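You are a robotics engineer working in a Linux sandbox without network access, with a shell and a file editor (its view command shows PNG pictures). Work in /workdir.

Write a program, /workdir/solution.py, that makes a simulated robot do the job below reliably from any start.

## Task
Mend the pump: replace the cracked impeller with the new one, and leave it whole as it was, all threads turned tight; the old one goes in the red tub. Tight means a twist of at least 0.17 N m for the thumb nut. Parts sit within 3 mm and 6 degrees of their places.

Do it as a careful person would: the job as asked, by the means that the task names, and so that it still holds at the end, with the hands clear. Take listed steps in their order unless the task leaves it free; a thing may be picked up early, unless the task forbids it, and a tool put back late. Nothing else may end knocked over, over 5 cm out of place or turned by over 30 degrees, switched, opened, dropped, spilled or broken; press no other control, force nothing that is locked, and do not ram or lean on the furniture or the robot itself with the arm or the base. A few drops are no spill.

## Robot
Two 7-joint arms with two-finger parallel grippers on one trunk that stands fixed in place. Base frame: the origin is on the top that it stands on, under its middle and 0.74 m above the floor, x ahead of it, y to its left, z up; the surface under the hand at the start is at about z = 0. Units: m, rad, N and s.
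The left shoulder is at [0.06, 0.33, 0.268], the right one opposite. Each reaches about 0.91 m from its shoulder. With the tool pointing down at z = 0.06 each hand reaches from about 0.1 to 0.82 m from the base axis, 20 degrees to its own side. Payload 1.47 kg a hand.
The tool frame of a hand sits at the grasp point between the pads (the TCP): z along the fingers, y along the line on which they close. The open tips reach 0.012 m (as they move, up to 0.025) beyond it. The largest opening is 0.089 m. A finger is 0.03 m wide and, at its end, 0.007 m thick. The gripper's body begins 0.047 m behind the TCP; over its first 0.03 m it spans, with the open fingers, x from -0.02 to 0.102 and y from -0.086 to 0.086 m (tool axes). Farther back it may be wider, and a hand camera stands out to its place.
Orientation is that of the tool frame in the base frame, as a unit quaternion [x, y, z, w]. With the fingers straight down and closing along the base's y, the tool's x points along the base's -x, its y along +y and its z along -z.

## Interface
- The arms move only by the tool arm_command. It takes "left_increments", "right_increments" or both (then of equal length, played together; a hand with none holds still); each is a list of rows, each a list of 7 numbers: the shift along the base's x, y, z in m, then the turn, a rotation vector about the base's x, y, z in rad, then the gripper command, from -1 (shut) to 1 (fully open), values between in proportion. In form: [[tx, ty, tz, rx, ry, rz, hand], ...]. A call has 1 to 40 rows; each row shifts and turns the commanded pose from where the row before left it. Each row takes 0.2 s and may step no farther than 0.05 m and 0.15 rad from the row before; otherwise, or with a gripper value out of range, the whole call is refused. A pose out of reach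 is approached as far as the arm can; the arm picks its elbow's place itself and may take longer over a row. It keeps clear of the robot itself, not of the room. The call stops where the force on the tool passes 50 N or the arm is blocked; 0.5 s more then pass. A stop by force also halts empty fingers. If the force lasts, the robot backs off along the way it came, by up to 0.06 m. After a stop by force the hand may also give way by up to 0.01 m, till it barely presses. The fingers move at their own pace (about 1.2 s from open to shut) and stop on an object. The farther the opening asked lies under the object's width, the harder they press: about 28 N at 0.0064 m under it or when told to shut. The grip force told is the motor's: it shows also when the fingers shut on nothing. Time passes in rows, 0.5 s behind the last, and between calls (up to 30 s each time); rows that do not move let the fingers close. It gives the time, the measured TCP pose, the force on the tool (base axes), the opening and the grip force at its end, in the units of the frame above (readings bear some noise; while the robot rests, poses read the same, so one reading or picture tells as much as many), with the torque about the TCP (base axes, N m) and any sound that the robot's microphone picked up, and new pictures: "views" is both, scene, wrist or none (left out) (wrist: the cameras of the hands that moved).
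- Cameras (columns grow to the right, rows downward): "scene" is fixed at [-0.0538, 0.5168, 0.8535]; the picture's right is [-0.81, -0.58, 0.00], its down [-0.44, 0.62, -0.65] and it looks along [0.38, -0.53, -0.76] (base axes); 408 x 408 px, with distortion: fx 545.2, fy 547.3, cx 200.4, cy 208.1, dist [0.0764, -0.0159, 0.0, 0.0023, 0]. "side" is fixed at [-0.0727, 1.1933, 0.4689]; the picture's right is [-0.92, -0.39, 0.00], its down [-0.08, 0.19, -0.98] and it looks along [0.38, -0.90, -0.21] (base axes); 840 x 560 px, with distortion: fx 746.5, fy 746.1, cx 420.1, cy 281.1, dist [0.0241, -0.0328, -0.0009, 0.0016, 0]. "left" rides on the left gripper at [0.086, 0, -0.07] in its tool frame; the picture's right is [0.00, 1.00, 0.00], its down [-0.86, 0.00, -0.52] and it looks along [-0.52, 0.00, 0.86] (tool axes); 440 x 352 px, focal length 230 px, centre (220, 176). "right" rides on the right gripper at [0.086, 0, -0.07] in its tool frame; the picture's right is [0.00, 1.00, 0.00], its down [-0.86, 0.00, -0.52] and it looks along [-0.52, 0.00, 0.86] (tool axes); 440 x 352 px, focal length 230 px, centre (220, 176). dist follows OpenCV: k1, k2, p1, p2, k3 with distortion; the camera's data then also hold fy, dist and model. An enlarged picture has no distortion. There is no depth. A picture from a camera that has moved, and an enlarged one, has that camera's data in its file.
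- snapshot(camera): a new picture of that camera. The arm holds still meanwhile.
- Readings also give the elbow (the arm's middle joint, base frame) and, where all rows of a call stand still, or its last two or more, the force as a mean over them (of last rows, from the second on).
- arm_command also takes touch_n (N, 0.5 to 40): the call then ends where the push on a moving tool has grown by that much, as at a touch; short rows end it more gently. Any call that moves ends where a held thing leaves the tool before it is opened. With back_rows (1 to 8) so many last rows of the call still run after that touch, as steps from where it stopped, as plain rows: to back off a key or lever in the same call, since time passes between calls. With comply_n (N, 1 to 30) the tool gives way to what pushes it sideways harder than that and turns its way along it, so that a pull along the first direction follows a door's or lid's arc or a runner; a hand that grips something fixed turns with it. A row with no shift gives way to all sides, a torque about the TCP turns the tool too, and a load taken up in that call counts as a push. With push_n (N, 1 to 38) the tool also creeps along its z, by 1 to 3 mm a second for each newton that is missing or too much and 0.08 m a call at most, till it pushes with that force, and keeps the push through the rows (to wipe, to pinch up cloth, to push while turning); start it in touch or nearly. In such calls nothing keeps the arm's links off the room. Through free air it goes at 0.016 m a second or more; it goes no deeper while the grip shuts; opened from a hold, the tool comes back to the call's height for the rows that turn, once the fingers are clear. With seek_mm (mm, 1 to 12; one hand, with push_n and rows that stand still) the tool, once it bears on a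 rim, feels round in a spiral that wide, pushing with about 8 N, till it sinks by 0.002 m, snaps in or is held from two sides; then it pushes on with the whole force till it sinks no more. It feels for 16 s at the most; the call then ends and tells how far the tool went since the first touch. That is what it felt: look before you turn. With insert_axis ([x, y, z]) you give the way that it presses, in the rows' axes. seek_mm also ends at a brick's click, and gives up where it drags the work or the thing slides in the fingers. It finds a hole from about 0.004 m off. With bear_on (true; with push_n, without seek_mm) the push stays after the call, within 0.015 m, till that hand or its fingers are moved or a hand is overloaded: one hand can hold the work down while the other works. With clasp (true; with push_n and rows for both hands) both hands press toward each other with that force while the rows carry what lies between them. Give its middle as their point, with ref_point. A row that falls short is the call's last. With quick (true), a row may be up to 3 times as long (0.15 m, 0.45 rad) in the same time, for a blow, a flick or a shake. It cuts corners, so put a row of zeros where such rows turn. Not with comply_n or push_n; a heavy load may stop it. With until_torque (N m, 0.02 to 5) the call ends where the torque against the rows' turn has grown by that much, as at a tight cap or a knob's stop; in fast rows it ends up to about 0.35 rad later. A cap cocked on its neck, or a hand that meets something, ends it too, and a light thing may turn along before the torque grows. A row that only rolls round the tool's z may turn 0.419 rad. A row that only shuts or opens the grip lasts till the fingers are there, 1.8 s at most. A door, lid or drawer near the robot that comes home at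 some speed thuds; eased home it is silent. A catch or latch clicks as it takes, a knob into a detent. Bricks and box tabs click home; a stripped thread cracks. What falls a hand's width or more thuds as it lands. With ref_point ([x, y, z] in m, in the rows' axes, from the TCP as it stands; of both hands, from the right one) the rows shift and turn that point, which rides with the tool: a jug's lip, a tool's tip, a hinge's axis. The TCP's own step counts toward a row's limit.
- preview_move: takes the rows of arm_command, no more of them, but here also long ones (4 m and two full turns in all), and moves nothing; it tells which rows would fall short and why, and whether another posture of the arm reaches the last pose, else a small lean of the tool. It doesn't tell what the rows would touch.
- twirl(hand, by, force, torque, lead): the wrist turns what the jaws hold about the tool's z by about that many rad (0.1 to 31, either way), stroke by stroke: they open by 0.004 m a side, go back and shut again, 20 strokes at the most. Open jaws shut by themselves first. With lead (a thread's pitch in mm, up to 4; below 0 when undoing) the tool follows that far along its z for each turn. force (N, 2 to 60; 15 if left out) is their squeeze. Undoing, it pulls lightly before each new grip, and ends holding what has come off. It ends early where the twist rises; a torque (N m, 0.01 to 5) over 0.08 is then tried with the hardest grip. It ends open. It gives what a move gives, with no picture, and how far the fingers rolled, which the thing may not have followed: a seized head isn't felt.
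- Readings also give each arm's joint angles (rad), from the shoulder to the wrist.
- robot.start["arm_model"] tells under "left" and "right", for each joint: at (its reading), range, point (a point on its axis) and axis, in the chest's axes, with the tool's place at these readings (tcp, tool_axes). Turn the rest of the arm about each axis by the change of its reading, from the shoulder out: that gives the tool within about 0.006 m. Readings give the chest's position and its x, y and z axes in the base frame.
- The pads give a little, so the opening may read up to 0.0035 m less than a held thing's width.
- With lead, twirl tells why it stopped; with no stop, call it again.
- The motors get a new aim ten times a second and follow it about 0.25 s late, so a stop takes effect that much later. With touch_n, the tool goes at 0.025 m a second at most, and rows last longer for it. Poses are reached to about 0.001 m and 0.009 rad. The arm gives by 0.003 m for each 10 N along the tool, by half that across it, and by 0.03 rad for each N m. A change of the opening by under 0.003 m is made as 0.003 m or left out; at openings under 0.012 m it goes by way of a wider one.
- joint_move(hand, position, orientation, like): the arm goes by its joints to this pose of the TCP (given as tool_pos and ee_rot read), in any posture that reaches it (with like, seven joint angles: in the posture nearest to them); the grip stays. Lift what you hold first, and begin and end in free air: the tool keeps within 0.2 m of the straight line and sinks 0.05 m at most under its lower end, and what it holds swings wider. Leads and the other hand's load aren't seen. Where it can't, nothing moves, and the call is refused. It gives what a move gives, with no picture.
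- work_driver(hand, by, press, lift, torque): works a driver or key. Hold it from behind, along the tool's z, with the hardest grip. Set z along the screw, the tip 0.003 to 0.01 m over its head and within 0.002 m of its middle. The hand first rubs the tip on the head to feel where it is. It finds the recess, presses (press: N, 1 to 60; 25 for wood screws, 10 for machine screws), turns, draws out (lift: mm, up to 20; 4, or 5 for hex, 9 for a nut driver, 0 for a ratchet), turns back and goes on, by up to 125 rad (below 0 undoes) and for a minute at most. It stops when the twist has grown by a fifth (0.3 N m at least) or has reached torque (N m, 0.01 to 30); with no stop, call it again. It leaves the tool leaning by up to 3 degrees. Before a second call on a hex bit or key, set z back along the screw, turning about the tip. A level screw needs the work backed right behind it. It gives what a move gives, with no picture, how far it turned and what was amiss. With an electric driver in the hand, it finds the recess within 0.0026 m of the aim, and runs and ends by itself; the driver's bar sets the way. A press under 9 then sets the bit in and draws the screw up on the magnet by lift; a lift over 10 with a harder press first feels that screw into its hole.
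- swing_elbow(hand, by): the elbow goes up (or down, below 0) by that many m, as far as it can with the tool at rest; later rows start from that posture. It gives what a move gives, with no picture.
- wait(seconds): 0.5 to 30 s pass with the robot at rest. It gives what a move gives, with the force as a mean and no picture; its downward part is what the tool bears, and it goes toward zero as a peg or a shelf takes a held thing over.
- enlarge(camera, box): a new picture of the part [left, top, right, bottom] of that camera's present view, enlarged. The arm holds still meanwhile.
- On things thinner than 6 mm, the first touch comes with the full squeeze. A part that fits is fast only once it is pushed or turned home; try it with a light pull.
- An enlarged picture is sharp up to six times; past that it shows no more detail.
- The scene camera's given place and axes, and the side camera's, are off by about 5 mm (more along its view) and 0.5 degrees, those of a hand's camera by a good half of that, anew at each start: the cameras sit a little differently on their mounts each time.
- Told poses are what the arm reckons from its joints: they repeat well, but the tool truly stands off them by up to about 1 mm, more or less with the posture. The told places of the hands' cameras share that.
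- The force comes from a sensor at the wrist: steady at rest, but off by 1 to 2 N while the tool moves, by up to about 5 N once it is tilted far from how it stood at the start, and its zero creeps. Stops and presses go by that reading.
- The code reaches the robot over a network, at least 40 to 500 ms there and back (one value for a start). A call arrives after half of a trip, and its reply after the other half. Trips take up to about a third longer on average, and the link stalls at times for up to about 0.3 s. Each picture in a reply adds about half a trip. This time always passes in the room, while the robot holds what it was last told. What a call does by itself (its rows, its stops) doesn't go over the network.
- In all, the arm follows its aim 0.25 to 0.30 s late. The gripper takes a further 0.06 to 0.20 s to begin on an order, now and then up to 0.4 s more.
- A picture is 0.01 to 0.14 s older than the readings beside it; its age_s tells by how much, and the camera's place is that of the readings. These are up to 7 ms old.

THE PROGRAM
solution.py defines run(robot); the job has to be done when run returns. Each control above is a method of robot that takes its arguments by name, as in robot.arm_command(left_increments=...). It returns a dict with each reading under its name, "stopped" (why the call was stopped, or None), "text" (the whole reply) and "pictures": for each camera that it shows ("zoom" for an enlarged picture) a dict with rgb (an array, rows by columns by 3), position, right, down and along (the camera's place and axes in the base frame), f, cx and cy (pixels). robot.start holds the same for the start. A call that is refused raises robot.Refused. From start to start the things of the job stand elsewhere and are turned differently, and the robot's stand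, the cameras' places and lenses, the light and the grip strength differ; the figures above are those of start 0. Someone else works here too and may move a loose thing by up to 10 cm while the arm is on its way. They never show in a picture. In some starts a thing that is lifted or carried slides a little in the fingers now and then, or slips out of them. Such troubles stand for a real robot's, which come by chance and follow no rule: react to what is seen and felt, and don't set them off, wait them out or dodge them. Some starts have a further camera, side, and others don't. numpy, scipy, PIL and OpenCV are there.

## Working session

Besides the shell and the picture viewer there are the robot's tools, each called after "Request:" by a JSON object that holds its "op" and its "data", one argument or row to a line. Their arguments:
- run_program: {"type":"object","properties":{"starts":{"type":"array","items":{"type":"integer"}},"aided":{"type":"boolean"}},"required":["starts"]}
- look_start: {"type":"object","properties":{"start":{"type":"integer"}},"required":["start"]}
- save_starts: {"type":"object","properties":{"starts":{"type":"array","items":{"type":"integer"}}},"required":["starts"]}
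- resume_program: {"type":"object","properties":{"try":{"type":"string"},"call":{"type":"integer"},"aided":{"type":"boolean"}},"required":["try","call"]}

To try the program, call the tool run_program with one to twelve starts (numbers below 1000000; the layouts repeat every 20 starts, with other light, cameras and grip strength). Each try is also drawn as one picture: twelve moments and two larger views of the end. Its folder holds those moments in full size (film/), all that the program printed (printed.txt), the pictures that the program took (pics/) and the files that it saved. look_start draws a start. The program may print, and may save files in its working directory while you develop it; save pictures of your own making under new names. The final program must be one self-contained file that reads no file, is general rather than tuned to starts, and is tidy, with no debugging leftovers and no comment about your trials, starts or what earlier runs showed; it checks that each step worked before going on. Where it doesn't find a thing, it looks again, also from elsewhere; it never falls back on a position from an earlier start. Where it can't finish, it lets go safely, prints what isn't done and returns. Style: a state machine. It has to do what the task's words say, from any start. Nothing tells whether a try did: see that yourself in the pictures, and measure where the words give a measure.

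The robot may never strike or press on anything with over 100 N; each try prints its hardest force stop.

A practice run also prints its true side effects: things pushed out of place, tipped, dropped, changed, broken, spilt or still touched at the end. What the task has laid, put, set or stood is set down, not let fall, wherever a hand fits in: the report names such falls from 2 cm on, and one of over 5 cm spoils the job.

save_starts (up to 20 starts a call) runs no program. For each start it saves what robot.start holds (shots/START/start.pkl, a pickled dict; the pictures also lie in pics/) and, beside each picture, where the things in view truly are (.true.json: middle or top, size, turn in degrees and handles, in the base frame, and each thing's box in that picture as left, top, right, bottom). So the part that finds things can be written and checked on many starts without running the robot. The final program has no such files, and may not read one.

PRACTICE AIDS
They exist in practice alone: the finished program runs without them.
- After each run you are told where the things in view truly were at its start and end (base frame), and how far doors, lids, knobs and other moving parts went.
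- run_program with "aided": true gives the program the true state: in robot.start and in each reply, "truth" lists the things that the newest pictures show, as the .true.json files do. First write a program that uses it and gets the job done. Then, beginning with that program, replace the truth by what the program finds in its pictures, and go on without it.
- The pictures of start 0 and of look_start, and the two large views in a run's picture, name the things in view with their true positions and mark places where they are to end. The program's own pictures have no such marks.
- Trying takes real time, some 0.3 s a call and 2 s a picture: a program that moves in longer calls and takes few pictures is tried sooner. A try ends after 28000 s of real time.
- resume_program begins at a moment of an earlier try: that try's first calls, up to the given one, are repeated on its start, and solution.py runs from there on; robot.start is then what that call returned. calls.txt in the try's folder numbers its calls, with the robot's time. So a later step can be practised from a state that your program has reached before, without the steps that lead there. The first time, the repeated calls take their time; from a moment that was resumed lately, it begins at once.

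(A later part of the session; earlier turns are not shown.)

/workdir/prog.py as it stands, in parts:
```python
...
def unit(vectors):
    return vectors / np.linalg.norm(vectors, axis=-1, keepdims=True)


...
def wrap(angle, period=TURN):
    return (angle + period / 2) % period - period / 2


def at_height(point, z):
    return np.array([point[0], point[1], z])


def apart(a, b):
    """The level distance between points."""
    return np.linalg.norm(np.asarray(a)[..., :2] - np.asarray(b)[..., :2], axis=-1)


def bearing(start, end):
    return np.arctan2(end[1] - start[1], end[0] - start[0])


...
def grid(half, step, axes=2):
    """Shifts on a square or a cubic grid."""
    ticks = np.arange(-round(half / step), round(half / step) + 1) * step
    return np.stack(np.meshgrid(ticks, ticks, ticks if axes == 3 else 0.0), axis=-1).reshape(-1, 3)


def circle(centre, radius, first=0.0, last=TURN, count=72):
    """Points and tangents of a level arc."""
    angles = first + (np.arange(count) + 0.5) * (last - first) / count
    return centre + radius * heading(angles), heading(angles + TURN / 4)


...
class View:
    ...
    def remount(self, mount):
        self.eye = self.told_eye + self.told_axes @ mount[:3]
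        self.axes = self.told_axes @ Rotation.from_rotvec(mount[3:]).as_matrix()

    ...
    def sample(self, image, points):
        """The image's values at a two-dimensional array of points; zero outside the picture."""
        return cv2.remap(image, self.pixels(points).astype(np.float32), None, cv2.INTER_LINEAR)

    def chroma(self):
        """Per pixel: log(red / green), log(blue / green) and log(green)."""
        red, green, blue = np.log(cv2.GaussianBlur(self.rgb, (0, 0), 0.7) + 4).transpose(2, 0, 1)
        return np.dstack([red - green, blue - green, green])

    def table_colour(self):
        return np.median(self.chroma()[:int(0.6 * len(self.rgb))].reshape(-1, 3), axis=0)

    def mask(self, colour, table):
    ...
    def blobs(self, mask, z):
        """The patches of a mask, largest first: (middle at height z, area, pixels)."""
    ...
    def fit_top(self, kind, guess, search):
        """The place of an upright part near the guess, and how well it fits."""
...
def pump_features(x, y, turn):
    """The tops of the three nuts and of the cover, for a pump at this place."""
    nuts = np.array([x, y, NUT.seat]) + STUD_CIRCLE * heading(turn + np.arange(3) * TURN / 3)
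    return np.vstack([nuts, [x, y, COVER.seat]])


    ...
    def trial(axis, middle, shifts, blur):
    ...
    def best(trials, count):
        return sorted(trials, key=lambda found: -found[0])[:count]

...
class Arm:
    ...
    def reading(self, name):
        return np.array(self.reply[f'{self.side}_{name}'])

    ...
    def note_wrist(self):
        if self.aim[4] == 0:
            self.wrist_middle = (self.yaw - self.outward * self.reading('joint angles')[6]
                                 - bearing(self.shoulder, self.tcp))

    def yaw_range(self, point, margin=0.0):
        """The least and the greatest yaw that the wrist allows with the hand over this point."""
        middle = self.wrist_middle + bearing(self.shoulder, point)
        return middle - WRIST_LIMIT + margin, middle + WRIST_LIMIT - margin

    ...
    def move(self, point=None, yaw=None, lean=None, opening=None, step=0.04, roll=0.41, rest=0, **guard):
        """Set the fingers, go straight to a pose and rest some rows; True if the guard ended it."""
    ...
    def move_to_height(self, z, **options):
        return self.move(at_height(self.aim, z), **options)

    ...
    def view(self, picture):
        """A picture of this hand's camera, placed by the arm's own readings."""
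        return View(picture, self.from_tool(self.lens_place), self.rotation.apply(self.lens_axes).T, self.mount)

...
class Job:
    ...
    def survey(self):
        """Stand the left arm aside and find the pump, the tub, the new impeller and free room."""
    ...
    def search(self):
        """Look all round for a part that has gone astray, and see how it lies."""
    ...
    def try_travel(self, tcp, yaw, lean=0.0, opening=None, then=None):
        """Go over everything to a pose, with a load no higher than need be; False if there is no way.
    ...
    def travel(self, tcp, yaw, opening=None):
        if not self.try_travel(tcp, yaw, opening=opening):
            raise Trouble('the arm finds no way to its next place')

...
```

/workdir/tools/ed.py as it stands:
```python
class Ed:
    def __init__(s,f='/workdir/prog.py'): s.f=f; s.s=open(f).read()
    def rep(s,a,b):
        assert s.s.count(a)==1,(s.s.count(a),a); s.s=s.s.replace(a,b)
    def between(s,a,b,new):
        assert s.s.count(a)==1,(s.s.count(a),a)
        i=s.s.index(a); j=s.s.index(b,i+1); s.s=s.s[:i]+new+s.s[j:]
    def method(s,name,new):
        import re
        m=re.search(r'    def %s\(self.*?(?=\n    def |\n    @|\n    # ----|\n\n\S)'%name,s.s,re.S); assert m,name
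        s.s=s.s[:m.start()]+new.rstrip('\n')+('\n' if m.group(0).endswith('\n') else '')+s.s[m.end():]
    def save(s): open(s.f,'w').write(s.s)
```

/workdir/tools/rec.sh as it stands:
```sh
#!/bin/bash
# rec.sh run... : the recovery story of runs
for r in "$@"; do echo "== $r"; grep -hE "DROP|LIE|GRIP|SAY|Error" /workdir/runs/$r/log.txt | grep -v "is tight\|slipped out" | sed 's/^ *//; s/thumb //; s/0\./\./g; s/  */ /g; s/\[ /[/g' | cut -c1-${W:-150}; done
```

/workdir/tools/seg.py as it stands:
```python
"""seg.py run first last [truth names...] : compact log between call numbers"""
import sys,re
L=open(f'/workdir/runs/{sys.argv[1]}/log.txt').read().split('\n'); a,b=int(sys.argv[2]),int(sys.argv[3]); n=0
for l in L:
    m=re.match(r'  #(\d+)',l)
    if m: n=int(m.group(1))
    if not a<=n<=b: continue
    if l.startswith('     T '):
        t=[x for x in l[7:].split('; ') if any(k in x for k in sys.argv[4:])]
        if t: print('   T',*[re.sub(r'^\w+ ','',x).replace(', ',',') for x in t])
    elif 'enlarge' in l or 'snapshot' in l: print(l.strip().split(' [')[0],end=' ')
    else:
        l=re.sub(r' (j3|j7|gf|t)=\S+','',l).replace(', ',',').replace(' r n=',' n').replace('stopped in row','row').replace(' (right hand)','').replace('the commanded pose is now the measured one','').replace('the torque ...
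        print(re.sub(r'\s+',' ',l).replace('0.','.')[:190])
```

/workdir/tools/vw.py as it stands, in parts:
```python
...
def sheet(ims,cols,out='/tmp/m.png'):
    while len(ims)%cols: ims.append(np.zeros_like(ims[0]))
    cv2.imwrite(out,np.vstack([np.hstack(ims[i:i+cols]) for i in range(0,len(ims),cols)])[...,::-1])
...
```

```bash
cd /workdir && W=170 tools/rec.sh 042_start4 | awk '!s[substr($0,1,60)]++' | head -50
```

```text
== 042_start4
DROP nut 3 #157 at [.226 -.002 .18 ]
LIE NUT #179 n=3 mid=[.227 -.003 .017] vote=[2. -. 7.] tilt=3 s=.46 truth nut err=[.8 -.2 .2] tilt=0 4s
GRIP right #183 cost=.04 yaw=-3.96 lean=-12>-15 w=25-25 tcp=[.229 -.006 .039]
LIE NUT #223 n=3 mid=[.332 -.196 .01 ] vote=[2. . 3.] tilt=5 s=.47 truth nut err=[.8 .1 .6] tilt=0 4s
DROP cover #246 at [.256 -.03 .18 ]
LIE COVER #280 n=3 mid=[.289 -.049 .023] vote=[-3. . -22.] tilt=2 s=.49 truth pump cover err=[-12.9 3.3 .2] tilt=0 4s
DROP inlet plate #297 at [.256 -.031 .169]
LIE PLATE #319 n=3 mid=[.235 -.033 .02 ] vote=[-1. 1. -5.] tilt=7 s=.63 truth inlet plate err=[-.7 -.4 1.2] tilt=8 3s
GRIP right #322 cost=.02 yaw=-3.97 lean=0>5 w=34-34 tcp=[.236 -.034 .045]
LIE PLATE #361 n=3 mid=[.465 -.236 .012] vote=[-1. 2. -5.] tilt=2 s=.62 truth inlet plate err=[-.8 .4 -.9] tilt=0 4s
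DROP new impeller #417 at [.273 -.064 .136]
LIE IMPELLER #439 n=3 mid=[.226 -.092 .015] vote=[1. -2. -6.] tilt=114 s=.60 truth new impeller err=[.1 -.1 .2] tilt=114 3s
GRIP right #442 cost=4.98 yaw=-2.01 lean=0>0 w=14-47 tcp=[.224 -.083 .037]
LIE IMPELLER #477 n=3 mid=[.323 -.33 .015] vote=[2. -4. -5.] tilt=114 s=.68 truth new impeller err=[-.1 -.1 -.5] tilt=114 3s
GRIP right #481 cost=.36 yaw=-4.34 lean=-25>50 w=46-46 tcp=[.32 -.324 .032]
LIE IMPELLER #520 n=3 mid=[.406 -.371 .018] vote=[-4. 1. .] tilt=1 s=.56 truth new impeller err=[.5 -. .2] tilt=0 3s
DROP nut 2 #744 at [.199 .113 .18 ]
LIE NUT #766 n=3 mid=[.214 .119 .017] vote=[1. 1. 3.] tilt=3 s=.46 truth nut err=[.5 .2 .2] tilt=0 4s
GRIP right #769 cost=-.00 yaw=-2.02 lean=0>5 w=25-25 tcp=[.215 .119 .04 ]
LIE NUT #805 n=3 mid=[.266 .207 .01 ] vote=[-2. -. 6.] tilt=4 s=.47 truth nut err=[.4 .6 .9] tilt=0 4s
SAY PICK_UP: the nut 2 is not seen where it should be
LIE NUT #838 n=3 mid=[.288 .266 .009] vote=[2. 1. -1.] tilt=4 s=.44 truth nut err=[. -.4 .1] tilt=0 4s
SAY FINAL_CHECK: the arm was stopped: stopped in row 37 (right hand): the arm was blocked (arm near the robot's body); the commanded pose is now the measured one
SAY FINAL_CHECK: the arm was stopped: stopped in row 36 (right hand): the arm was blocked (arm near the robot's body); the commanded pose is now the measured one
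SAY Not finished: too many steps went wrong.
```

```bash
cd /workdir && W=150 tools/rec.sh 042_start8 | head -50
```

```text
== 042_start8
DROP nut 1 #66 at [.352 .124 .18 ]
LIE NUT #88 n=3 mid=[.435 .047 .01 ] vote=[2. -1. -4.] tilt=179 s=.40 truth nut err=[-.3 .6 .6] tilt=180 4s
GRIP right #92 cost=2.10 yaw=-.07 lean=-25>50 w=25-25 tcp=[.428 .047 .03 ]
LIE NUT #131 n=3 mid=[.415 -.207 .013] vote=[5. -1. -2.] tilt=92 s=.44 truth nut err=[.4 -.3 .7] tilt=90 4s
GRIP right #135 cost=.47 yaw=-3.57 lean=-25>60 w=25-25 tcp=[.427 -.213 .031]
LIE NUT #174 n=3 mid=[.458 -.227 .01 ] vote=[2. -1. -2.] tilt=6 s=.40 truth nut err=[.6 -.3 1. ] tilt=0 4s
DROP cover #288 at [.279 .074 .18 ]
LIE COVER #310 n=3 mid=[.412 .055 .026] vote=[. -3. -6.] tilt=123 s=.40 truth pump cover err=[12.2 -1.4 7.1] tilt=120 4s
GRIP right #314 cost=.59 yaw=-4.63 lean=-35>50 w=30-30 tcp=[.414 .033 .036]
SAY RETRIEVE: the fingers did not close on the cover
LIE COVER #339 n=3 mid=[.412 .057 .026] vote=[-1. -1. -6.] tilt=124 s=.37 truth pump cover err=[12.1 -1.4 6.8] tilt=120 3s
GRIP right #343 cost=.62 yaw=-1.43 lean=45>-45 w=42-42 tcp=[.414 .043 .038]
LIE COVER #369 n=3 mid=[.409 .068 .025] vote=[-1. -. -5.] tilt=122 s=.43 truth pump cover err=[12. -1.9 6.2] tilt=120 3s
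GRIP right #373 cost=.48 yaw=-4.57 lean=-35>50 w=30-30 tcp=[.412 .044 .034]
LIE COVER #424 n=3 mid=[.406 -.386 .024] vote=[1. 3. -18.] tilt=1 s=.42 truth pump cover err=[5.8 11.7 .5] tilt=0 4s
DROP inlet plate #551 at [.274 .053 .169]
LIE PLATE #586 n=3 mid=[.194 .138 .075] vote=[11. -18. 25.] tilt=76 s=.19 truth new impeller err=[-79.8 -11.8 -12.6] tilt=0 4s
LIE PLATE #611 n=3 mid=[.263 .062 .096] vote=[-1. 16. 13.] tilt=54 s=.18 truth inlet plate err=[-29.6 15.8 65.9] tilt=52 5s
LIE PLATE #647 n=3 mid=[.134 .224 .118] vote=[-15. 24. 6.] tilt=74 s=.11 truth new impeller err=[-139.9 73.5 29.8] tilt=0 4s
SAY SEARCH: the arm fell short of its aim
LIE PLATE #703 n=3 mid=[.293 .047 .03 ] vote=[-8. -4. 19.] tilt=53 s=.51 truth inlet plate err=[.1 .6 .4] tilt=52 3s
GRIP right #706 cost=.24 yaw=-4.87 lean=0>-35 w=34-34 tcp=[.295 .061 .053]
SAY RETRIEVE: the inlet plate is caught on something
LIE PLATE #732 n=3 mid=[.29 .059 .019] vote=[-1. 4. 7.] tilt=18 s=.49 truth inlet plate err=[-.6 .7 .2] tilt=16 4s
GRIP right #736 cost=.20 yaw=-1.63 lean=15>-5 w=34-34 tcp=[.29 .061 .046]
LIE PLATE #777 n=3 mid=[.302 -.254 .011] vote=[-2. 1. -1.] tilt=177 s=.40 truth inlet plate err=[.7 -.2 -2.1] tilt=0 4s
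GRIP right #788 cost=1.15 yaw=-3.66 lean=60>-45 w=68-68 tcp=[.298 -.252 .026]
LIE PLATE #826 n=3 mid=[.3 -.228 .011] vote=[1. 1. -6.] tilt=176 s=.55 4s
GRIP right #830 cost=1.11 yaw=-1.39 lean=60>-45 w=68-68 tcp=[.301 -.232 .027]
LIE PLATE #868 n=3 mid=[.298 -.224 .01 ] vote=[-4. 2. -9.] tilt=178 s=.39 truth inlet plate err=[1.3 -. -2.5] tilt=0 4s
GRIP right #872 cost=1.33 yaw=-3.52 lean=60>-50 w=68-68 tcp=[.286 -.219 .023]
LIE PLATE #910 n=3 mid=[.301 -.22 .011] vote=[-4. -1. -2.] tilt=178 s=.56 truth inlet plate err=[.3 -1.7 -2. ] tilt=180 4s
GRIP right #922 cost=1.31 yaw=-1.69 lean=60>-50 w=68-68 tcp=[.3 -.231 .027]
LIE PLATE #961 n=3 mid=[.291 -.218 .014] vote=[-11. 2. 5.] tilt=5 s=.57 truth inlet plate err=[.3 .4 .8] tilt=0 4s
SAY The nut 2 does not run down its thread; starting it anew.
SAY The nut 2 does not run down its thread; starting it anew.
SAY The nut 2 does not run down its thread; starting it anew.
SAY The nut 2 does not run down its thread; starting it anew.
SAY The pump is mended and the cracked impeller is in the tub.
```

```bash
cd /workdir && W=130 tools/rec.sh 042_start1 | tail -n +58 | awk '{c[$0]++; if(c[$0]<3) print}' | head -30; grep -c "does not run down" runs/042_start1/log.txt; grep -n "STATE" runs/042_start1/log.txt | awk '{print $2,$3,$4,$5,$6}' | tail -n +95 | head -24 | tr '\n' ';'; echo; python3 tools/seg.py 042_start4 1130 1196 | cut -c1-230 | tail -22
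```

```text
LIE IMPELLER #1176 n=3 mid=[.101 .154 .139] vote=[-18. -6. 8.] tilt=126 s=.12 truth cracked impeller err=[-94.1 21.3 117.2] tilt=0
LIE IMPELLER #1217 n=3 mid=[.057 .224 .117] vote=[-1. -3. 16.] tilt=97 s=.11 truth cracked impeller err=[-138. 28.4 94.7] tilt=0 3
LIE IMPELLER #1248 n=3 mid=[.1 .239 .138] vote=[4. 7. 12.] tilt=140 s=.09 truth cracked impeller err=[-95.4 295.1 116.1] tilt=0 3s
LIE IMPELLER #1291 n=3 mid=[.134 .178 .086] vote=[-7. -13. 8.] tilt=93 s=.19 truth cracked impeller err=[-61.3 233.7 63.8] tilt=0 
LIE IMPELLER #1326 n=3 mid=[.341 .02 .015] vote=[-11. -4. 18.] tilt=113 s=.61 truth new impeller err=[.1 .9 .3] tilt=114 3s
GRIP right #1330 cost=1.87 yaw=-.25 lean=15>-50 w=46-46 tcp=[.329 .023 .043]
LIE IMPELLER #1387 n=3 mid=[.327 .018 .019] vote=[-1. 2. 7.] tilt=1 s=.54 truth new impeller err=[-1. -.1 .9] tilt=0 3s
DROP cover #1481 at [.228 .182 .18 ]
LIE COVER #1503 n=3 mid=[.317 .056 .023] vote=[. 2. -2.] tilt=122 s=.46 truth pump cover err=[-1.2 -6.7 4. ] tilt=120 4s
GRIP right #1507 cost=.62 yaw=-4.29 lean=-35>50 w=42-42 tcp=[.322 .045 .04 ]
LIE COVER #1559 n=3 mid=[.415 -.32 .023] vote=[-1. -1. -18.] tilt=0 s=.46 truth pump cover err=[-1.6 -4.5 -. ] tilt=0 4s
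SAY PICK_UP: the cover is not between the fingers
LIE COVER #1599 n=3 mid=[.414 -.321 .024] vote=[-2. 3. -18.] tilt=2 s=.46 truth pump cover err=[-11.6 -5. .5] tilt=0 4s
SAY The nut 2 does not run down its thread; starting it anew.
SAY The nut 2 does not run down its thread; starting it anew.
if s.n >= CAP: raise RuntimeError('call cap')
RuntimeError: call cap
19
FIT cover #1619 t=2687 ;PICK_UP thumb nut 1 #1639;FIT thumb nut 1 #1661;RUN_DOWN thumb nut 1 #1678;PICK_UP thumb nut 2 #1730;FIT thumb nut 2 #1750;RUN_DOWN thumb nut 2 #1768;UNSCREW thumb nut 2 #1809;FIT thumb nut 2 #1856;RUN_DOWN thumb nut 2 #1872;UNSCREW thumb nut 2 #1914;FIT thumb nut 2 #1957;RUN_DOWN thumb nut 2 #1973;UNSCREW thumb nut 2 #2020;FIT thumb nut 2 #2070;RUN_DOWN thumb nut 2 #2085;UNSCREW thumb nut 2 #2121;FIT thumb nut 2 #2166;RUN_DOWN thumb nut 2 #2180;UNSCREW thumb nut 2 #2211;FIT thumb nut 2 #2258;RUN_DOWN thumb nut 2 #2271;UNSCREW thumb nut 2 #2312;FIT thumb nut 2 #2358;
#1174 enlarge  fit NUT [.2262 .0499 .1192] d=[.1 . ] s=.74
 gauge thumb nut 1 .27
 #1176 n2 d=[.0,.0,48.5],.00 p=[.2251,.0497,.1791] yaw=.643 F=[-.9,-.4,.1] Tz=-.04 o=.0325 stops so far: 1
 #1177 n4 d=[-78.0,44.9,.0],.51 p=[.148,.0943,.1793] yaw=1.146 F=[-.7,-.4,.2] Tz=-.03 o=.0325 stops so far: 1
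 #1178 n1 d=[.0,.0,-18.4],.00 p=[.1481,.0947,.1611] yaw=1.148 F=[-.7,-.7,.5] Tz=-.02 o=.0325 stops so far: 1
 #1179 n6 d=[.0,.0,-3.0],.00 p=[.1479,.0942,.1314] yaw=1.146 F=[-1.0,-.3,.2] Tz=-.03 o=.0325 stops so far: 1
#1181 enlarge  fit NUT [.1478 .0944 .1193] d=[-.3 -.4] s=.73
 gauge thumb nut 2 -.13
 #1183 n2 d=[.0,.0,48.4],.00 p=[.1477,.094,.1792] yaw=1.146 F=[-.4,-.2,.4] Tz=-.03 o=.0325 stops so far: 1
 #1184 n3 d=[-.1,-9.2,.0],-.19 p=[.1479,.0042,.1798] yaw=.963 F=[-1.0,-.5,.0] Tz=-.04 o=.0325 stops so far: 1
 #1185 n1 d=[.0,.0,-18.5],.00 p=[.1476,.0039,.1613] yaw=.965 F=[-.9,-.6,.2] Tz=-.04 o=.0325 stops so far: 1
 #1186 n6 d=[.0,.0,-3.0],.00 p=[.1479,.0046,.1313] yaw=.965 F=[-.8,-.5,.2] Tz=-.03 o=.0325 stops so far: 1
#1188 enlarge  fit NUT [.1478 .0047 .1192] d=[-.2 .1] s=.74
 gauge thumb nut 3 .18
 #1190 n2 d=[.0,.0,58.8],.00 p=[.1478,.0037,.1902] yaw=.965 F=[-.9,-.5,.5] Tz=-.04 o=.0325 stops so far: 1
 #1191 n40 d=[13.6,-163.8,.0],-5.36 p=[.1597,-.1358,.1895] yaw=2.661 F=[-.7,-.5,.2] Tz=-.04 o=.0887 stops so far: 2 | row 36: the arm was blocked (arm near the robot's body); 
SAY FINAL_CHECK: the arm was stopped: row 36: the arm was blocked (arm near the robot's body); 
STATE RECOVER #1191
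 #1192 n0 d=[.0,.0,.0],.00 p=[.1596,-.1358,.1895] yaw=2.661 F=[-.7,-.5,.1] Tz=-.04 o=.0887 stops so far: 2
 #1194 n4 d=[.0,.0,4.0],.00 p=[.1586,-.1355,.2292] yaw=2.661 F=[-1.0,-.4,.0] Tz=-.05 o=.0887 stops so far: 2
STATE FINAL_CHECK #1194
 #1196 n32 d=[66.4,185.7,.0],4.26 p=[.2253,.0506,.2291] yaw=.645 F=[-.9,-.3,.1] Tz=-.03 o=.0319 stops so far: 2
```

```bash
cd /workdir && grep -n "blocked" runs/042_start4/log.txt | head -2 | cut -c1-330; grep -E "^  #(11[89][0-9]|119[0-1]) r" runs/042_start4/log.txt | tail -3 | cut -c1-200; grep -A14 "STATE DISCARD" runs/042_start4/log.txt | grep -v " T " | cut -c1-190 | head -16; grep -n "1191" runs/042_start4/calls.txt | cut -c1-300; ls runs/042_start4/film | head -20
```

```text
1315:  #1165 r t=1791 n=40 d=[13.6, -163.8, 0.0],-5.36 p=[0.1602, -0.1379, 0.1904] yaw=2.558 F=[-0.8, -0.5, 0.2] Tz=-0.03 o=0.0887 gf=0.1 j3=0.812 j7=0.778 stops so far: 1 | stopped in row 37 (right hand): the arm was blocked (arm near the robot's body); the commanded pose is now the measured one
1316:SAY FINAL_CHECK: the arm was stopped: stopped in row 37 (right hand): the arm was blocked (arm near the robot's body); the commanded pose is now the measured one
  #1196 r t=1846 n=32 d=[66.4, 185.7, 0.0],4.26 p=[0.2253, 0.0506, 0.2291] yaw=0.645 F=[-0.9, -0.3, 0.1] Tz=-0.03 o=0.0319 gf=0.1 j3=0.639 j7=-2.742 stops so far: 2
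  #1197 r t=1848 n=2 d=[0.0, 0.0, -68.2],0.00 p=[0.2248, 0.0502, 0.1609] yaw=0.645 F=[-1.0, -0.3, 0.2] Tz=-0.03 o=0.0319 gf=0.1 j3=0.67 j7=-2.69 stops so far: 2
  #1198 r t=1849 n=6 d=[0.0, 0.0, -30.0],0.00 p=[0.225, 0.0506, 0.1307] yaw=0.645 F=[-1.0, -0.3, 0.2] Tz=-0.03 o=0.0319 gf=0.0 j3=0.681 j7=-2.649 stops so far: 2
STATE DISCARD cracked impeller #378 t=674
  #380 r t=676 n=2 d=[0.0, 0.0, 33.1],0.00 p=[0.1737, 0.0498, 0.1762] yaw=0.004 F=[-0.7, -0.2, -0.6] Tz=-0.01 o=0.0159 gf=29.0 j3=-0.152 j7=-1.836 
  #381 r t=678 n=11 d=[-13.7, -215.4, 0.0],0.00 p=[0.1599, -0.1662, 0.1752] yaw=0.002 F=[-0.4, -0.1, -0.6] Tz=-0.01 o=0.0159 gf=28.1 j3=-0.194 j7=-1.95 
  #382 r t=679 n=1 d=[0.0, 0.0, 13.9],0.00 p=[0.16, -0.166, 0.1895] yaw=0.002 F=[-0.3, -0.5, -0.2] Tz=-0.02 o=0.0159 gf=28.0 j3=-0.183 j7=-1.948 
  #384 snapshot 
  #386 r t=682 n=5 d=[0.0, 0.0, -90.9],0.00 p=[0.1598, -0.1662, 0.0984] yaw=0.002 F=[-0.5, 0.0, -0.6] Tz=-0.01 o=0.0159 gf=27.1 j3=-0.244 j7=-1.953 
  #387 r t=683 n=1 d=[1.6, 2.0, 0.0],0.00 p=[0.1617, -0.1635, 0.0987] yaw=0.002 F=[-0.7, -0.5, -0.6] Tz=-0.01 o=0.0159 gf=28.3 j3=-0.246 j7=-1.953 
  #388 r t=685 n=8 d=[0.0, 0.0, -38.0],0.00 p=[0.1616, -0.1639, 0.0607] yaw=0.002 F=[-0.6, -0.4, -0.4] Tz=-0.02 o=0.0159 gf=27.7 j3=-0.621 j7=-1.733 
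  #389 r t=688 n=24 d=[0.0, 0.0, -47.0],0.00 p=[0.1616, -0.1637, 0.049] yaw=0.004 F=[-0.3, -0.6, 0.3] Tz=-0.01 o=0.0159 gf=28.1 j3=-1.227 j7=-1.368 stopped in row 8 (right hand): touch; 
  #390 r t=690 n=1 d=[0.0, 0.0, 0.0],0.00 p=[0.1616, -0.1637, 0.0489] yaw=0.004 F=[-0.3, -0.3, -0.3] Tz=-0.01 o=0.0319 gf=0.1 j3=-1.227 j7=-1.368 
  #391 r t=691 n=3 d=[0.0, 0.0, 40.0],0.00 p=[0.1612, -0.1636, 0.0894] yaw=0.004 F=[-0.3, -0.4, -0.5] Tz=-0.02 o=0.0319 gf=0.0 j3=-1.009 j7=-1.407 
  #393 r t=692 n=3 d=[0.0, 0.0, 101.0],0.00 p=[0.1608, -0.1634, 0.1896] yaw=0.004 F=[-0.3, -0.5, -0.5] Tz=-0.01 o=0.0319 gf=0.1 j3=-0.67 j7=-1.395 
  #394 r t=694 n=1 d=[0.0, 0.0, 0.0],0.00 p=[0.1609, -0.1634, 0.1896] yaw=0.004 F=[-0.4, -0.4, -0.6] Tz=-0.02 o=0.0887 gf=0.0 j3=-0.672 j7=-1.396 
  #396 snapshot 
744:744 1191.2 s arm_command
1191:1191 1832.5 s arm_command
00_0s.png
01_75s.png
02_203s.png
03_404s.png
04_711s.png
05_985s.png
06_1496s.png
07_2052s.png
08_2527s.png
09_2958s.png
10_3639s.png
11_4205s.png
```

```bash
cd /workdir && for r in 042_start1 042_start8; do echo == $r; grep -E "STATE|gauge|inhand" runs/$r/log.txt | sed 's/thumb //; s/ t=.*//; s/^ *//; s/gauge nut . /g/; s/STATE //' | awk '/FIT new/{f=1} f' | head -75 | tr '\n' ';' | cut -c1-1500; echo; done; python3 tools/seg.py 042_start1 1632 1640 cover plate | cut -c1-220; python3 tools/seg.py 042_start1 1712 1731 cover nut| grep -E "T |gauge" | cut -c1-220
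```

```text
== 042_start1
FIT new impeller #967;RECOVER new impeller #974;SEARCH new impeller #977;RETRIEVE new impeller #1047;SET_ASIDE new impeller #1060;SEARCH new impeller #1078;RETRIEVE new impeller #1326;SET_ASIDE new impeller #1334;SEARCH new impeller #1354;PICK_UP new impeller #1387;FIT new impeller #1406;inhand new impeller [ 0.4   0.05 10.23] True;inhand new impeller [ 0.4   0.05 10.19] True;gauge new impeller 0.2;PICK_UP inlet plate #1422;FIT inlet plate #1440;inhand inlet plate [ 0.14 -0.11 13.  ] True;inhand inlet plate [ 0.14 -0.11 13.  ] True;gauge inlet plate -0.54;PICK_UP cover #1457;FIT cover #1477;RECOVER cover #1482;SEARCH cover #1485;RETRIEVE cover #1503;SET_ASIDE cover #1512;SEARCH cover #1528;PICK_UP cover #1559;RECOVER cover #1573;SEARCH cover #1576;PICK_UP cover #1599;FIT cover #1619;inhand cover [-0.05 -0.19  2.06] True;inhand cover [-0.05 -0.19  2.1 ] True;gauge cover 0.05;PICK_UP nut 1 #1639;FIT nut 1 #1661;inhand nut 1 [-0.53 -0.06 11.7 ] True;inhand nut 1 [-0.53 -0.06 11.9 ] True;g6.37;RUN_DOWN nut 1 #1678;g6.58;g5.41;g4.59;g3.5;g2.88;g2.26;g1.66;g0.71;g-0.08;PICK_UP nut 2 #1730;FIT nut 2 #1750;inhand nut 2 [-0.41 -0.07 11.7 ] True;inhand nut 2 [-0.41 -0.07 12.07] True;g5.89;RUN_DOWN nut 2 #1768;g5.89;g5.7;g5.3;g4.69;g4.29;g3.88;g3.29;UNSCREW nut 2 #1809;FIT nut 2 #1856;inhand nut 2 [ 0.  -0.  10.9] True;inhand nut 2 [ 0.   -0.   10.81] True;g5.79;RUN_DOWN nut 2 #1872;g6.37;g5.75;g5.14;g4.61;g4.14;g4.01;g3.33;

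== 042_start8
FIT new impeller #507;inhand new impeller [-1.12 -0.17 10.83] True;inhand new impeller [-1.12 -0.17 10.7 ] True;gauge new impeller 0.03;PICK_UP inlet plate #525;FIT inlet plate #547;RECOVER inlet plate #552;SEARCH inlet plate #555;RECOVER inlet plate #659;SEARCH inlet plate #660;RETRIEVE inlet plate #703;RECOVER inlet plate #710;SEARCH inlet plate #714;RETRIEVE inlet plate #732;SET_ASIDE inlet plate #742;SEARCH inlet plate #759;RETRIEVE inlet plate #777;SET_ASIDE inlet plate #792;SEARCH inlet plate #808;RETRIEVE inlet plate #826;SET_ASIDE inlet plate #834;SEARCH inlet plate #850;RETRIEVE inlet plate #868;SET_ASIDE inlet plate #876;SEARCH inlet plate #892;RETRIEVE inlet plate #910;SET_ASIDE inlet plate #927;SEARCH inlet plate #943;PICK_UP inlet plate #961;FIT inlet plate #982;inhand inlet plate [-0.48 -0.16 13.1 ] True;inhand inlet plate [-0.48 -0.16 13.1 ] True;gauge inlet plate -0.19;PICK_UP cover #1001;FIT cover #1022;inhand cover [-0.68 -0.07  3.28] True;inhand cover [-0.68 -0.07  3.28] True;gauge cover 0.07;PICK_UP nut 1 #1040;FIT nut 1 #1060;inhand nut 1 [-0.23 -0.12 11.6 ] True;inhand nut 1 [-0.23 -0.12 11.6 ] True;g6.11;RUN_DOWN nut 1 #1076;g6.06;g5.56;g4.46;g3.55;g2.79;g1.71;g0.82;g0.31;g0.39;g-0.19;PICK_UP nut 2 #1131;FIT nut 2 #1152;inhand nut 2 [ 0.42 -0.18 12.04] True;inhand nut 2 [ 0.42 -0.18 12.04] True;g6.37;RUN_DOWN nut 2 #1170;g6.29;g5.11;g4.33;g3.34;g2.65;g1.65;g1.07;UNSCREW nut 2 #1205;FIT nut 2 #1236;inhand nut 2 [ 0.  -0.  10.5] True;inhand nut 2 [ 0.   -

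 #1632 n1 d=[-.3,.2,.4],.00 p=[.2238,.2006,.1715] yaw=.507 F=[-.9,.6,.5] Tz=.0 o=.0292 
 #1633 n18 d=[.0,.0,-35.0],.00 p=[.223,.2012,.1412] yaw=.507 F=[-1.0,.5,1.5] Tz=.0 o=.0292 row 18: touch; 
#1635 enlarge    T plate [0.223,0.201,0.096] y-103 t0 cover [0.217,0.19,0.116] y150 t0
 fit COVER [.223 .2012 .1391] d=[-.1 .1] s=.63
 inhand cover [-.05 -.19 2.1 ] True
 #1636 n1 d=[.0,.0,.0],.00 p=[.223,.2012,.1411] yaw=.507 F=[-1.2,.6,1.0] Tz=-.01 o=.0461 
#1638 enlarge    T plate [0.223,0.201,0.097] y-103 t0 cover [0.217,0.19,0.116] y150 t0
 fit COVER [.2232 .2013 .139 ] d=[-.3 .7] s=.71
 gauge cover .05
 #1639 n1 d=[.0,.0,4.0],.00 p=[.223,.2005,.1808] yaw=.505 F=[-.5,.5,.8] Tz=-.01 o=.0461 
STATE PICK_UP thumb nut 1 #1639
#1716 enlarge    T cover [0.217,0.19,0.116] y150 t0 nut [0.276,0.2,0.111] y-43 t0 nut [0.435,-0.148,0.009] y-132 t0 nut [0.383,-0.07,0.009] y-119 t0
 fit NUT [.2752 .2003 .1206] d=[.1 . ] s=.74
 gauge thumb nut 1 1.66
#1722 enlarge    T cover [0.217,0.19,0.116] y150 t0 nut [0.276,0.2,0.11] y16 t0 nut [0.435,-0.148,0.009] y-132 t0 nut [0.383,-0.07,0.009] y-119 t0
 fit NUT [.2748 .2002 .12 ] d=[-.3 -.1] s=.75
 gauge thumb nut 1 .71
#1729 enlarge    T cover [0.218,0.188,0.118] y150 t3 nut [0.276,0.2,0.109] y146 t0 nut [0.435,-0.148,0.009] y-132 t0 nut [0.383,-0.07,0.009] y-119 t0
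 fit NUT [.2748 .2002 .1192] d=[-.3 -.1] s=.76
 gauge thumb nut 1 -.08
```

```bash
cd /workdir && cat > /tmp/e.py <<'EOF'
import sys; sys.path.insert(0,'/workdir/tools')
from ed import Ed
e=Ed()
e.rep("""    def best(trials, count):
        return sorted(trials, key=lambda found: -found[0])[:count]
""","""    def best(trials, count):
        kept = []
        for found in sorted(trials, key=lambda found: -found[0]):
            if len(kept) < count and all(found[1] @ other[1] < 0.94 for other in kept):
                kept.append(found)
        return kept
""")
e.rep("""    for count, tilt in ((10, 0.12), (6, 0.08), (3, 0.04), (2, 0.02)):
""","""    found = best(found, 8)
    found += [trial(-axis, middle, grid(3 * step, step, axes=3), 0.8 * step) for _, axis, middle, _ in found[:3]]
    for count, tilt in ((11, 0.12), (8, 0.08), (4, 0.04), (2, 0.02)):
""")
e.save()
EOF
python3 /tmp/e.py; sed -i "s|fs=\[f for f in fs if not ('040_start8'.*|fs=[f for f in fs if not ('040_start8' in f and int(re.search(r'lie_(\\\\d+)',f).group(1))>200) and not ('042_start1' in f and 120<int(re.search(r'lie_(\\\\d+)',f).group(1))<260)]|" tools/refit2.py; time python3 tools/refit2.py none 2>&1 | sed 's/np.float64//g'
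cat > /tmp/t.py <<'EOF'
import sys,glob,re,pickle; sys.path[:0]=['/workdir','/workdir/tools']
import numpy as np, prog as P, vw
np.set_printoptions(precision=2,suppress=True,linewidth=200)
def cross(eyes,pts):
    d=P.unit(pts-eyes); A=np.eye(3)-d[:,:,None]*d[:,None,:]
    return np.linalg.solve(A.sum(0),np.einsum('nij,nj->i',A,eyes))
out=[]
for run in sorted(glob.glob('runs/03[0-9]_*')+glob.glob('runs/04*'))[-24:]:
    try: log=open(run+'/log.txt').read(); m=re.search(r'MOUNT (\[.*?\]) \[(.*?)\]',log); a=int(re.search(r'STATE MEASURE_PUMP.*#(\d+)',log).group(1))
    except Exception: continue
    if not m: continue
    mount=np.array(eval(m.group(1))); pump=np.array(m.group(2).split(),float)
    ns=sorted(n for n in (int(re.search(r'view_(\d+)',f).group(1)) for f in glob.glob(run+'/view_*.pkl')) if n>a)[:4]
    vs=[vw.view(run[5:],n) for n in ns]
    for v in vs: v.remount(mount)
    tops=[]
    for i,g in enumerate(P.pump_features(*pump)):
        f=[(v.eye,*v.fit_top(P.NUT if i<3 else P.COVER,g+[0,0,0.0012*(i<3)],0.003)) for v in vs]; f=[x for x in f if x[2]>0.4]
        tops.append((cross(np.array([x[0] for x in f]),np.array([x[1] for x in f]))[2]-g[2],len(f)))
    t=np.array(tops); print(run[5:],(t[:3,0]-t[3,0])*1e3,round(t[3,0]*1e3,2),t[:,1].astype(int))
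EOF
python3 /tmp/t.py
```

```text
none right 59 / 59 min {'NUT': (0.4), 'COV': (0.36), 'PLA': (0.49), 'IMP': (0.5)} absent [(0.11), (0.12), (0.12), (0.14), (0.14), (0.16), (0.18), (0.19), (0.19), (0.19), (0.21), (0.22), (0.24), (0.26), (0.42), (0.46), (0.46), (0.49), (0.6)]
   wrong []
035_start11 [ 0.05 -0.01 -0.14] 0.08 [4 4 4 4]
035_start2 [-0.05  0.05  0.04] 0.1 [4 4 4 4]
035_start3 [-0.23  0.13 -0.02] 0.13 [4 4 4 4]
035_start5 [ 0.06 -0.03 -0.01] 0.07 [4 4 4 4]
036_start0 [-0.54 -0.27 -0.27] 0.22 [4 4 4 4]
036_start1 [-0.11 -0.11 -0.1 ] 0.12 [4 4 4 4]
036_start10 [-0.02 -0.01 -0.11] 0.04 [4 4 4 4]
036_start12 [-0.16 -0.44 -0.11] 0.17 [4 4 4 4]
036_start13 [-0.12 -0.14 -0.08] 0.12 [4 4 4 4]
036_start4 [-0.11 -0.09 -0.06] 0.09 [4 4 4 4]
036_start6 [-0.05 -0.06 -0.15] 0.06 [4 4 4 4]
036_start7 [-0.22 -0.22 -0.05] 0.18 [4 4 4 4]
036_start8 [-0.25 -0.38 -0.34] 0.21 [4 4 4 4]
036_start9 [-0.06 -0.23 -0.23] 0.13 [4 4 4 4]
039_start23 [-0.29 -0.09 -0.41] 0.22 [4 4 4 4]
040_start1 [-0.06 -0.02 -0.09] 0.05 [4 4 4 4]
040_start4 [-0.   -0.08 -0.07] 0.03 [4 4 4 4]
040_start8 [-0.22 -0.26 -0.41] 0.19 [4 4 4 4]
042_start1 [-0.11 -0.19 -0.2 ] 0.12 [4 4 4 4]
042_start4 [-0.15 -0.24 -0.16] 0.14 [4 4 4 4]
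042_start8 [-0.06 -0.01 -0.19] 0.05 [4 4 4 4]
real	2m23.614s
user	4m37.135s
sys	0m1.524s
```

```bash
cd /workdir && echo E; python3 tools/seg.py 042_start1 1562 1573 cover | cut -c1-170; echo F; grep -B3 "SAY SET_ASIDE: the arm fell short" runs/042_start1/log.txt | cut -c1-260;  grep -B4 "SAY SEARCH: the arm fell short" runs/042_start8/log.txt | cut -c1-260; echo G; python3 tools/seg.py 042_start8 314 319 | cut -c1-170;  python3 tools/seg.py 042_start8 343 349 | cut -c1-190
```

```text
E
 #1562 n2 d=[-64.5,39.5,.0],.00 p=[.4152,-.3207,.2503] yaw=2.336 F=[-.6,.4,1.0] Tz=-.01 o=.0889 
#1564 snapshot    T cover [0.426,-0.316,0.023] y-70 t0
 #1566 n2 d=[3.0,-28.5,.0],.06 p=[.4184,-.3498,.2503] yaw=2.401 F=[-1.0,.3,1.2] Tz=.0 o=.0464 
 #1567 n5 d=[.0,.0,-161.0],.00 p=[.4183,-.3492,.0892] yaw=2.401 F=[-.7,.6,.8] Tz=-.01 o=.0464 
#1569 enlarge    T cover [0.426,-0.316,0.023] y-70 t0
 fit COVER [ .4309 -.3397 .046 ] d=[12.4 9.3] s=.28
 marks COVER d=[-2. -2.] turn=2.935 was=2.397 s=.21
 #1570 n1 d=[12.4,9.3,.0],.00 p=[.4313,-.3398,.0892] yaw=2.401 F=[-1.0,.3,1.0] Tz=.0 o=.0464 
 #1571 n8 d=[.0,.0,-4.0],.00 p=[.4311,-.3397,.049] yaw=2.401 F=[-.8,.7,.7] Tz=-.01 o=.0464 
#1573 enlarge    T cover [0.426,-0.316,0.023] y-70 t0
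 fit COVER [ .4336 -.3416 .046 ] d=[ 2.7 -1.9] s=.13
SAY PICK_UP: the cover is not between the fingers
STATE RECOVER cover #1573
F
  #478 r t=910 n=8 d=[0.0, 0.0, 310.4],0.00 p=[0.3853, -0.1104, 0.3798] yaw=-2.154 F=[-3.3, -0.5, -0.9] Tz=-0.38 o=0.0407 gf=0.0 j3=-0.616 j7=-2.557 
  #479 r t=912 n=9 d=[0.0, 0.0, 0.0],0.00 p=[0.3844, -0.1104, 0.3798] yaw=-2.153 F=[-1.0, 0.3, -0.3] Tz=-0.01 o=0.0407 gf=0.0 j3=-1.686 j7=-3.065 
  #480 r t=913 n=10 d=[-25.0, -170.0, 0.0],1.37 p=[0.3837, -0.1133, 0.3784] yaw=-2.136 F=[-0.8, 0.3, 0.2] Tz=-0.03 o=0.0407 gf=0.1 j3=-1.632 j7=-3.061 right hand out of reach, approached as far as the arm can: row 1 (row 1: joint 6, 7 at its end (1 is at the s
SAY SET_ASIDE: the arm fell short of its aim
  #656 snapshot 
     T new impeller [0.274, 0.15, 0.088] y179 t0; inlet plate [0.293, 0.046, 0.03] y-42 t52; pump cover [0.4, -0.398, 0.023] y155 t0; thumb nut [0.457, -0.227, 0.009] y-120 t0; thumb nut [0.135, 0.07, 0.009] y-37 t0; thumb nut [0.16, -0.005, 0.009] y94 t0; cra
  #658 r t=1132 n=21 d=[-160.0, 60.0, 0.0],-2.82 p=[0.1999, 0.1603, 0.4198] yaw=1.889 F=[0.4, 0.3, 0.0] Tz=0.0 o=0.0888 gf=0.0 j3=-2.203 j7=1.881 
  #659 r t=1133 n=6 d=[0.0, 0.0, -215.0],0.00 p=[0.2001, 0.16, 0.4169] yaw=1.890 F=[0.3, 0.0, 0.4] Tz=-0.01 o=0.0888 gf=0.0 j3=-2.204 j7=1.874 right hand out of reach, approached as far as the arm can: row 1 (row 1: the arm would meet the robot's body; short b
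SAY SEARCH: the arm fell short of its aim
G
 #314 n4 d=[.0,.0,-136.5],.00 p=[.4162,.0103,.0681] yaw=1.648 F=[-.1,-.5,-.1] Tz=.03 o=.0456 
 GRIP right #314 cost=.59 yaw=-4.63 lean=-35>50 w=30-30 tcp=[.414 .033 .036]
 #315 n14 d=[-1.9,22.8,-32.8],.00 p=[.4132,.0329,.0354] yaw=1.651 F=[.0,-.2,.0] Tz=.04 o=.0456 
 #316 n2 d=[.0,.0,.0],.00 p=[.4134,.0329,.0357] yaw=1.648 F=[-.1,-.3,.4] Tz=.04 o=.0416 
SAY RETRIEVE: the fingers did not close on the cover
STATE RECOVER cover #316
 #317 n0 d=[.0,.0,.0],.00 p=[.4134,.0329,.0357] yaw=1.648 F=[-.1,-.3,.4] Tz=.03 o=.0416 
 #318 n1 d=[.0,.0,.0],.00 p=[.4133,.0329,.0356] yaw=1.648 F=[-.1,-.2,.1] Tz=.03 o=.0537 
 #343 n4 d=[.0,.0,-138.5],.00 p=[.4187,.0156,.066] yaw=-1.424 F=[.2,-.3,.3] Tz=.06 o=.0575 
 GRIP right #343 cost=.62 yaw=-1.43 lean=45>-45 w=42-42 tcp=[.414 .043 .038]
 #344 n14 d=[-4.0,28.0,-28.3],.00 p=[.4134,.0435,.0384] yaw=-1.424 F=[.2,.1,.3] Tz=.06 o=.0575 
 #345 n2 d=[.0,.0,.0],.00 p=[.4135,.0435,.0378] yaw=-1.425 F=[-.1,-.4,.3] Tz=.06 o=.0421 
 #346 n2 d=[.0,.0,8.0],.00 p=[.4137,.0436,.0466] yaw=-1.424 F=[.0,-.1,-.1] Tz=.03 o=.0413 
 #347 n8 d=[4.0,-28.0,28.3],.00 p=[.4164,.0279,.0623] yaw=-1.424 F=[-.3,-.1,-.2] Tz=.0 o=.0 row 5: the held thing left the tool; 
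SAY RETRIEVE: the cover has slipped out of the hand
STATE RECOVER cover #347
 #348 n0 d=[.0,.0,.0],.00 p=[.4163,.0281,.0621] yaw=-1.424 F=[-.2,.0,-.2] Tz=.01 o=.0 
```

```bash
cd /workdir && python3 - <<'EOF'
import sys; sys.path[:0]=['/workdir','/workdir/tools']
import vw, cv2, numpy as np, ld, prog as P
j=ld.job('042_start1',1559)
ims=[]
for n in (1564,):
    v=vw.view('042_start1',n); m=v.mask('blue',j.table); ims+=[v.rgb.astype(np.uint8),np.dstack([m*255]*3)]
    print([(b[0].round(3),round(b[1]*1e4,1)) for b in v.blobs(m,0.018)])
vw.sheet(ims,2)
EOF
```

```text
[(array([ 0.418, -0.349,  0.018]), np.float64(8.2)), (array([ 0.455, -0.308,  0.018]), np.float64(4.8)), (array([ 0.411, -0.329,  0.018]), np.float64(0.7))]
```

View /tmp/m.png

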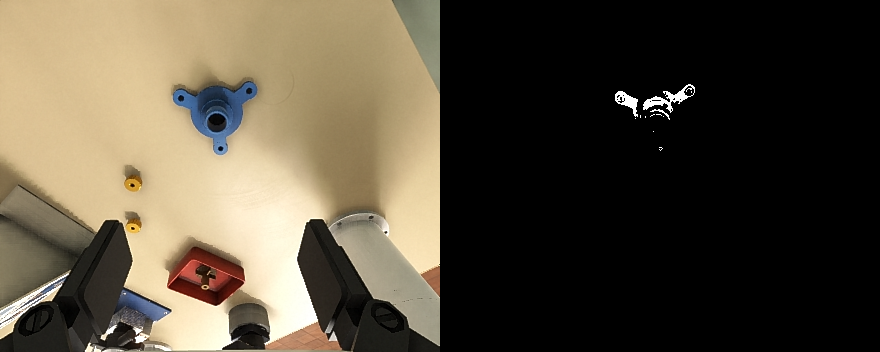

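```bash
cd /workdir && cat > /tmp/t.py <<'EOF'
import sys,glob,re,pickle; sys.path[:0]=['/workdir','/workdir/tools']
import numpy as np, prog as P, vw, ld
np.set_printoptions(precision=2,suppress=True,linewidth=200)
for run in sorted(glob.glob('runs/03[4-9]_*')+glob.glob('runs/04*')):
    r=run[5:]
    try: log=open(run+'/log.txt').read()
    except: continue
    ms=re.findall(r'STATE PICK_UP cover #(\d+)',log)
    if not ms: continue
    a=int(ms[0]); ns=sorted(n for n in (int(re.search(r'view_(\d+)',f).group(1)) for f in glob.glob(run+'/view_*.pkl')))
    table=vw.view(r,ns[0]).table_colour(); n=[k for k in ns if k>a][0]; v=vw.view(r,n)
    m=re.search(r'fit COVER \[(.*?)\]',log[log.index(f'STATE PICK_UP cover #{a}'):].split('STATE FIT')[0].rsplit('fit COVER',1)[0][:0] or 'fit COVER'+log[log.index(f'STATE PICK_UP cover #{a}'):].split('STATE FIT')[0].rsplit('fit COVER',1)[1])
    c=np.array(m.group(1).split(),float)
    pts=np.vstack([P.circle(P.at_height(c,0.006),0.028)[0],P.circle(P.at_height(c,0.019),0.018)[0]])
    ch=v.sample((v.chroma()-table).astype(np.float32),pts[None])[0]
    out=[]
    for name in ('blue','bluish'):
        bl=[b for b in v.blobs(v.mask(name,table),0.018) if P.apart(b[0],c)<0.06]
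        out.append((round(bl[0][1]/(np.pi*.035**2),2),round(P.apart(bl[0][0],c)*1e3)) if bl else None)
    print(r,np.percentile(ch[:,0],[50,90]),np.percentile(ch[:,1],[10,50]),out)
EOF
python3 /tmp/t.py | sed 's/np.float64//g' | tail -28
```

```text
035_start11 [-0.6  -0.45] [0.58 0.66] [((0.93), 8), ((1.28), 7)]
035_start2 [-0.61 -0.46] [0.57 0.65] [((0.81), 11), ((1.25), 7)]
035_start3 [-0.58 -0.43] [0.55 0.62] [((0.85), 11), ((1.25), 8)]
035_start5 [-0.6  -0.43] [0.57 0.69] [((0.95), 9), ((1.29), 6)]
036_start1 [-0.6  -0.41] [0.56 0.68] [((0.82), 14), ((1.27), 7)]
036_start10 [-0.59 -0.39] [0.57 0.7 ] [((0.78), 14), ((1.25), 7)]
036_start12 [-0.64 -0.5 ] [0.6  0.71] [((0.99), 11), ((1.29), 8)]
036_start13 [-0.63 -0.5 ] [0.59 0.69] [((0.94), 12), ((1.29), 7)]
036_start4 [-0.63 -0.45] [0.57 0.68] [((0.88), 13), ((1.28), 7)]
036_start6 [-0.62 -0.49] [0.59 0.7 ] [((0.96), 11), ((1.29), 8)]
036_start7 [-0.61 -0.38] [0.57 0.69] [((0.9), 10), ((1.27), 7)]
036_start9 [-0.68 -0.54] [0.65 0.74] [((1.06), 9), ((1.29), 8)]
039_start23 [-0.59 -0.41] [0.53 0.66] [((0.76), 14), ((1.26), 8)]
042_start1 [-0.61 -0.41] [0.57 0.68] [((0.92), 10), ((1.27), 7)]
042_start4 [-0.62 -0.45] [0.57 0.66] [((0.88), 12), ((1.26), 8)]
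042_start8 [-0.55 -0.4 ] [0.56 0.65] [((0.84), 6), ((1.23), 7)]
```

```bash
cd /workdir && cat > solution.py <<'EOF'
import sys; sys.path.insert(0,'/workdir')
import numpy as np, prog as P
def run(robot):
    job=P.Job(robot); job.survey(); arm=job.arm
    def show(t): print(t,arm.reading('joint angles').round(2).tolist(),arm.reading('elbow').round(2).tolist(),((arm.tcp-arm.aim[:3])*1e3).round(1).tolist(),round(arm.yaw-arm.aim[3],3),arm.reply['clock'],[l[:150] for l in arm.reply['text'].split('\n') if not l.startswith(('clock','left_','right_','chest','left j','right j'))])
    def up(by=0.3):
        try: arm.reply=robot.swing_elbow(hand='right',by=by); show(' swung')
        except robot.Refused as r: print('refused',r)
    show('start'); up()
    tcp=np.array([0.33,-0.24,0.14]); out=P.bearing(arm.shoulder,tcp)
    for k in (1,-2):
        lo,hi=arm.yaw_range(tcp); mid=(lo+hi)/2; yaw=mid+P.wrap(out+np.pi+k*np.pi/4-mid)
        print(job.try_travel(tcp,yaw,np.radians(65))); show('lean'); arm.move(lean=0.0); show('straight'); up(); up(); arm.note_wrist()
    arm.move_to_height(0.2); show('moved'); job.travel(np.array([0.16,-0.166,0.19]),0.0); show('near'); up()
EOF
```

```text
(no output)
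```

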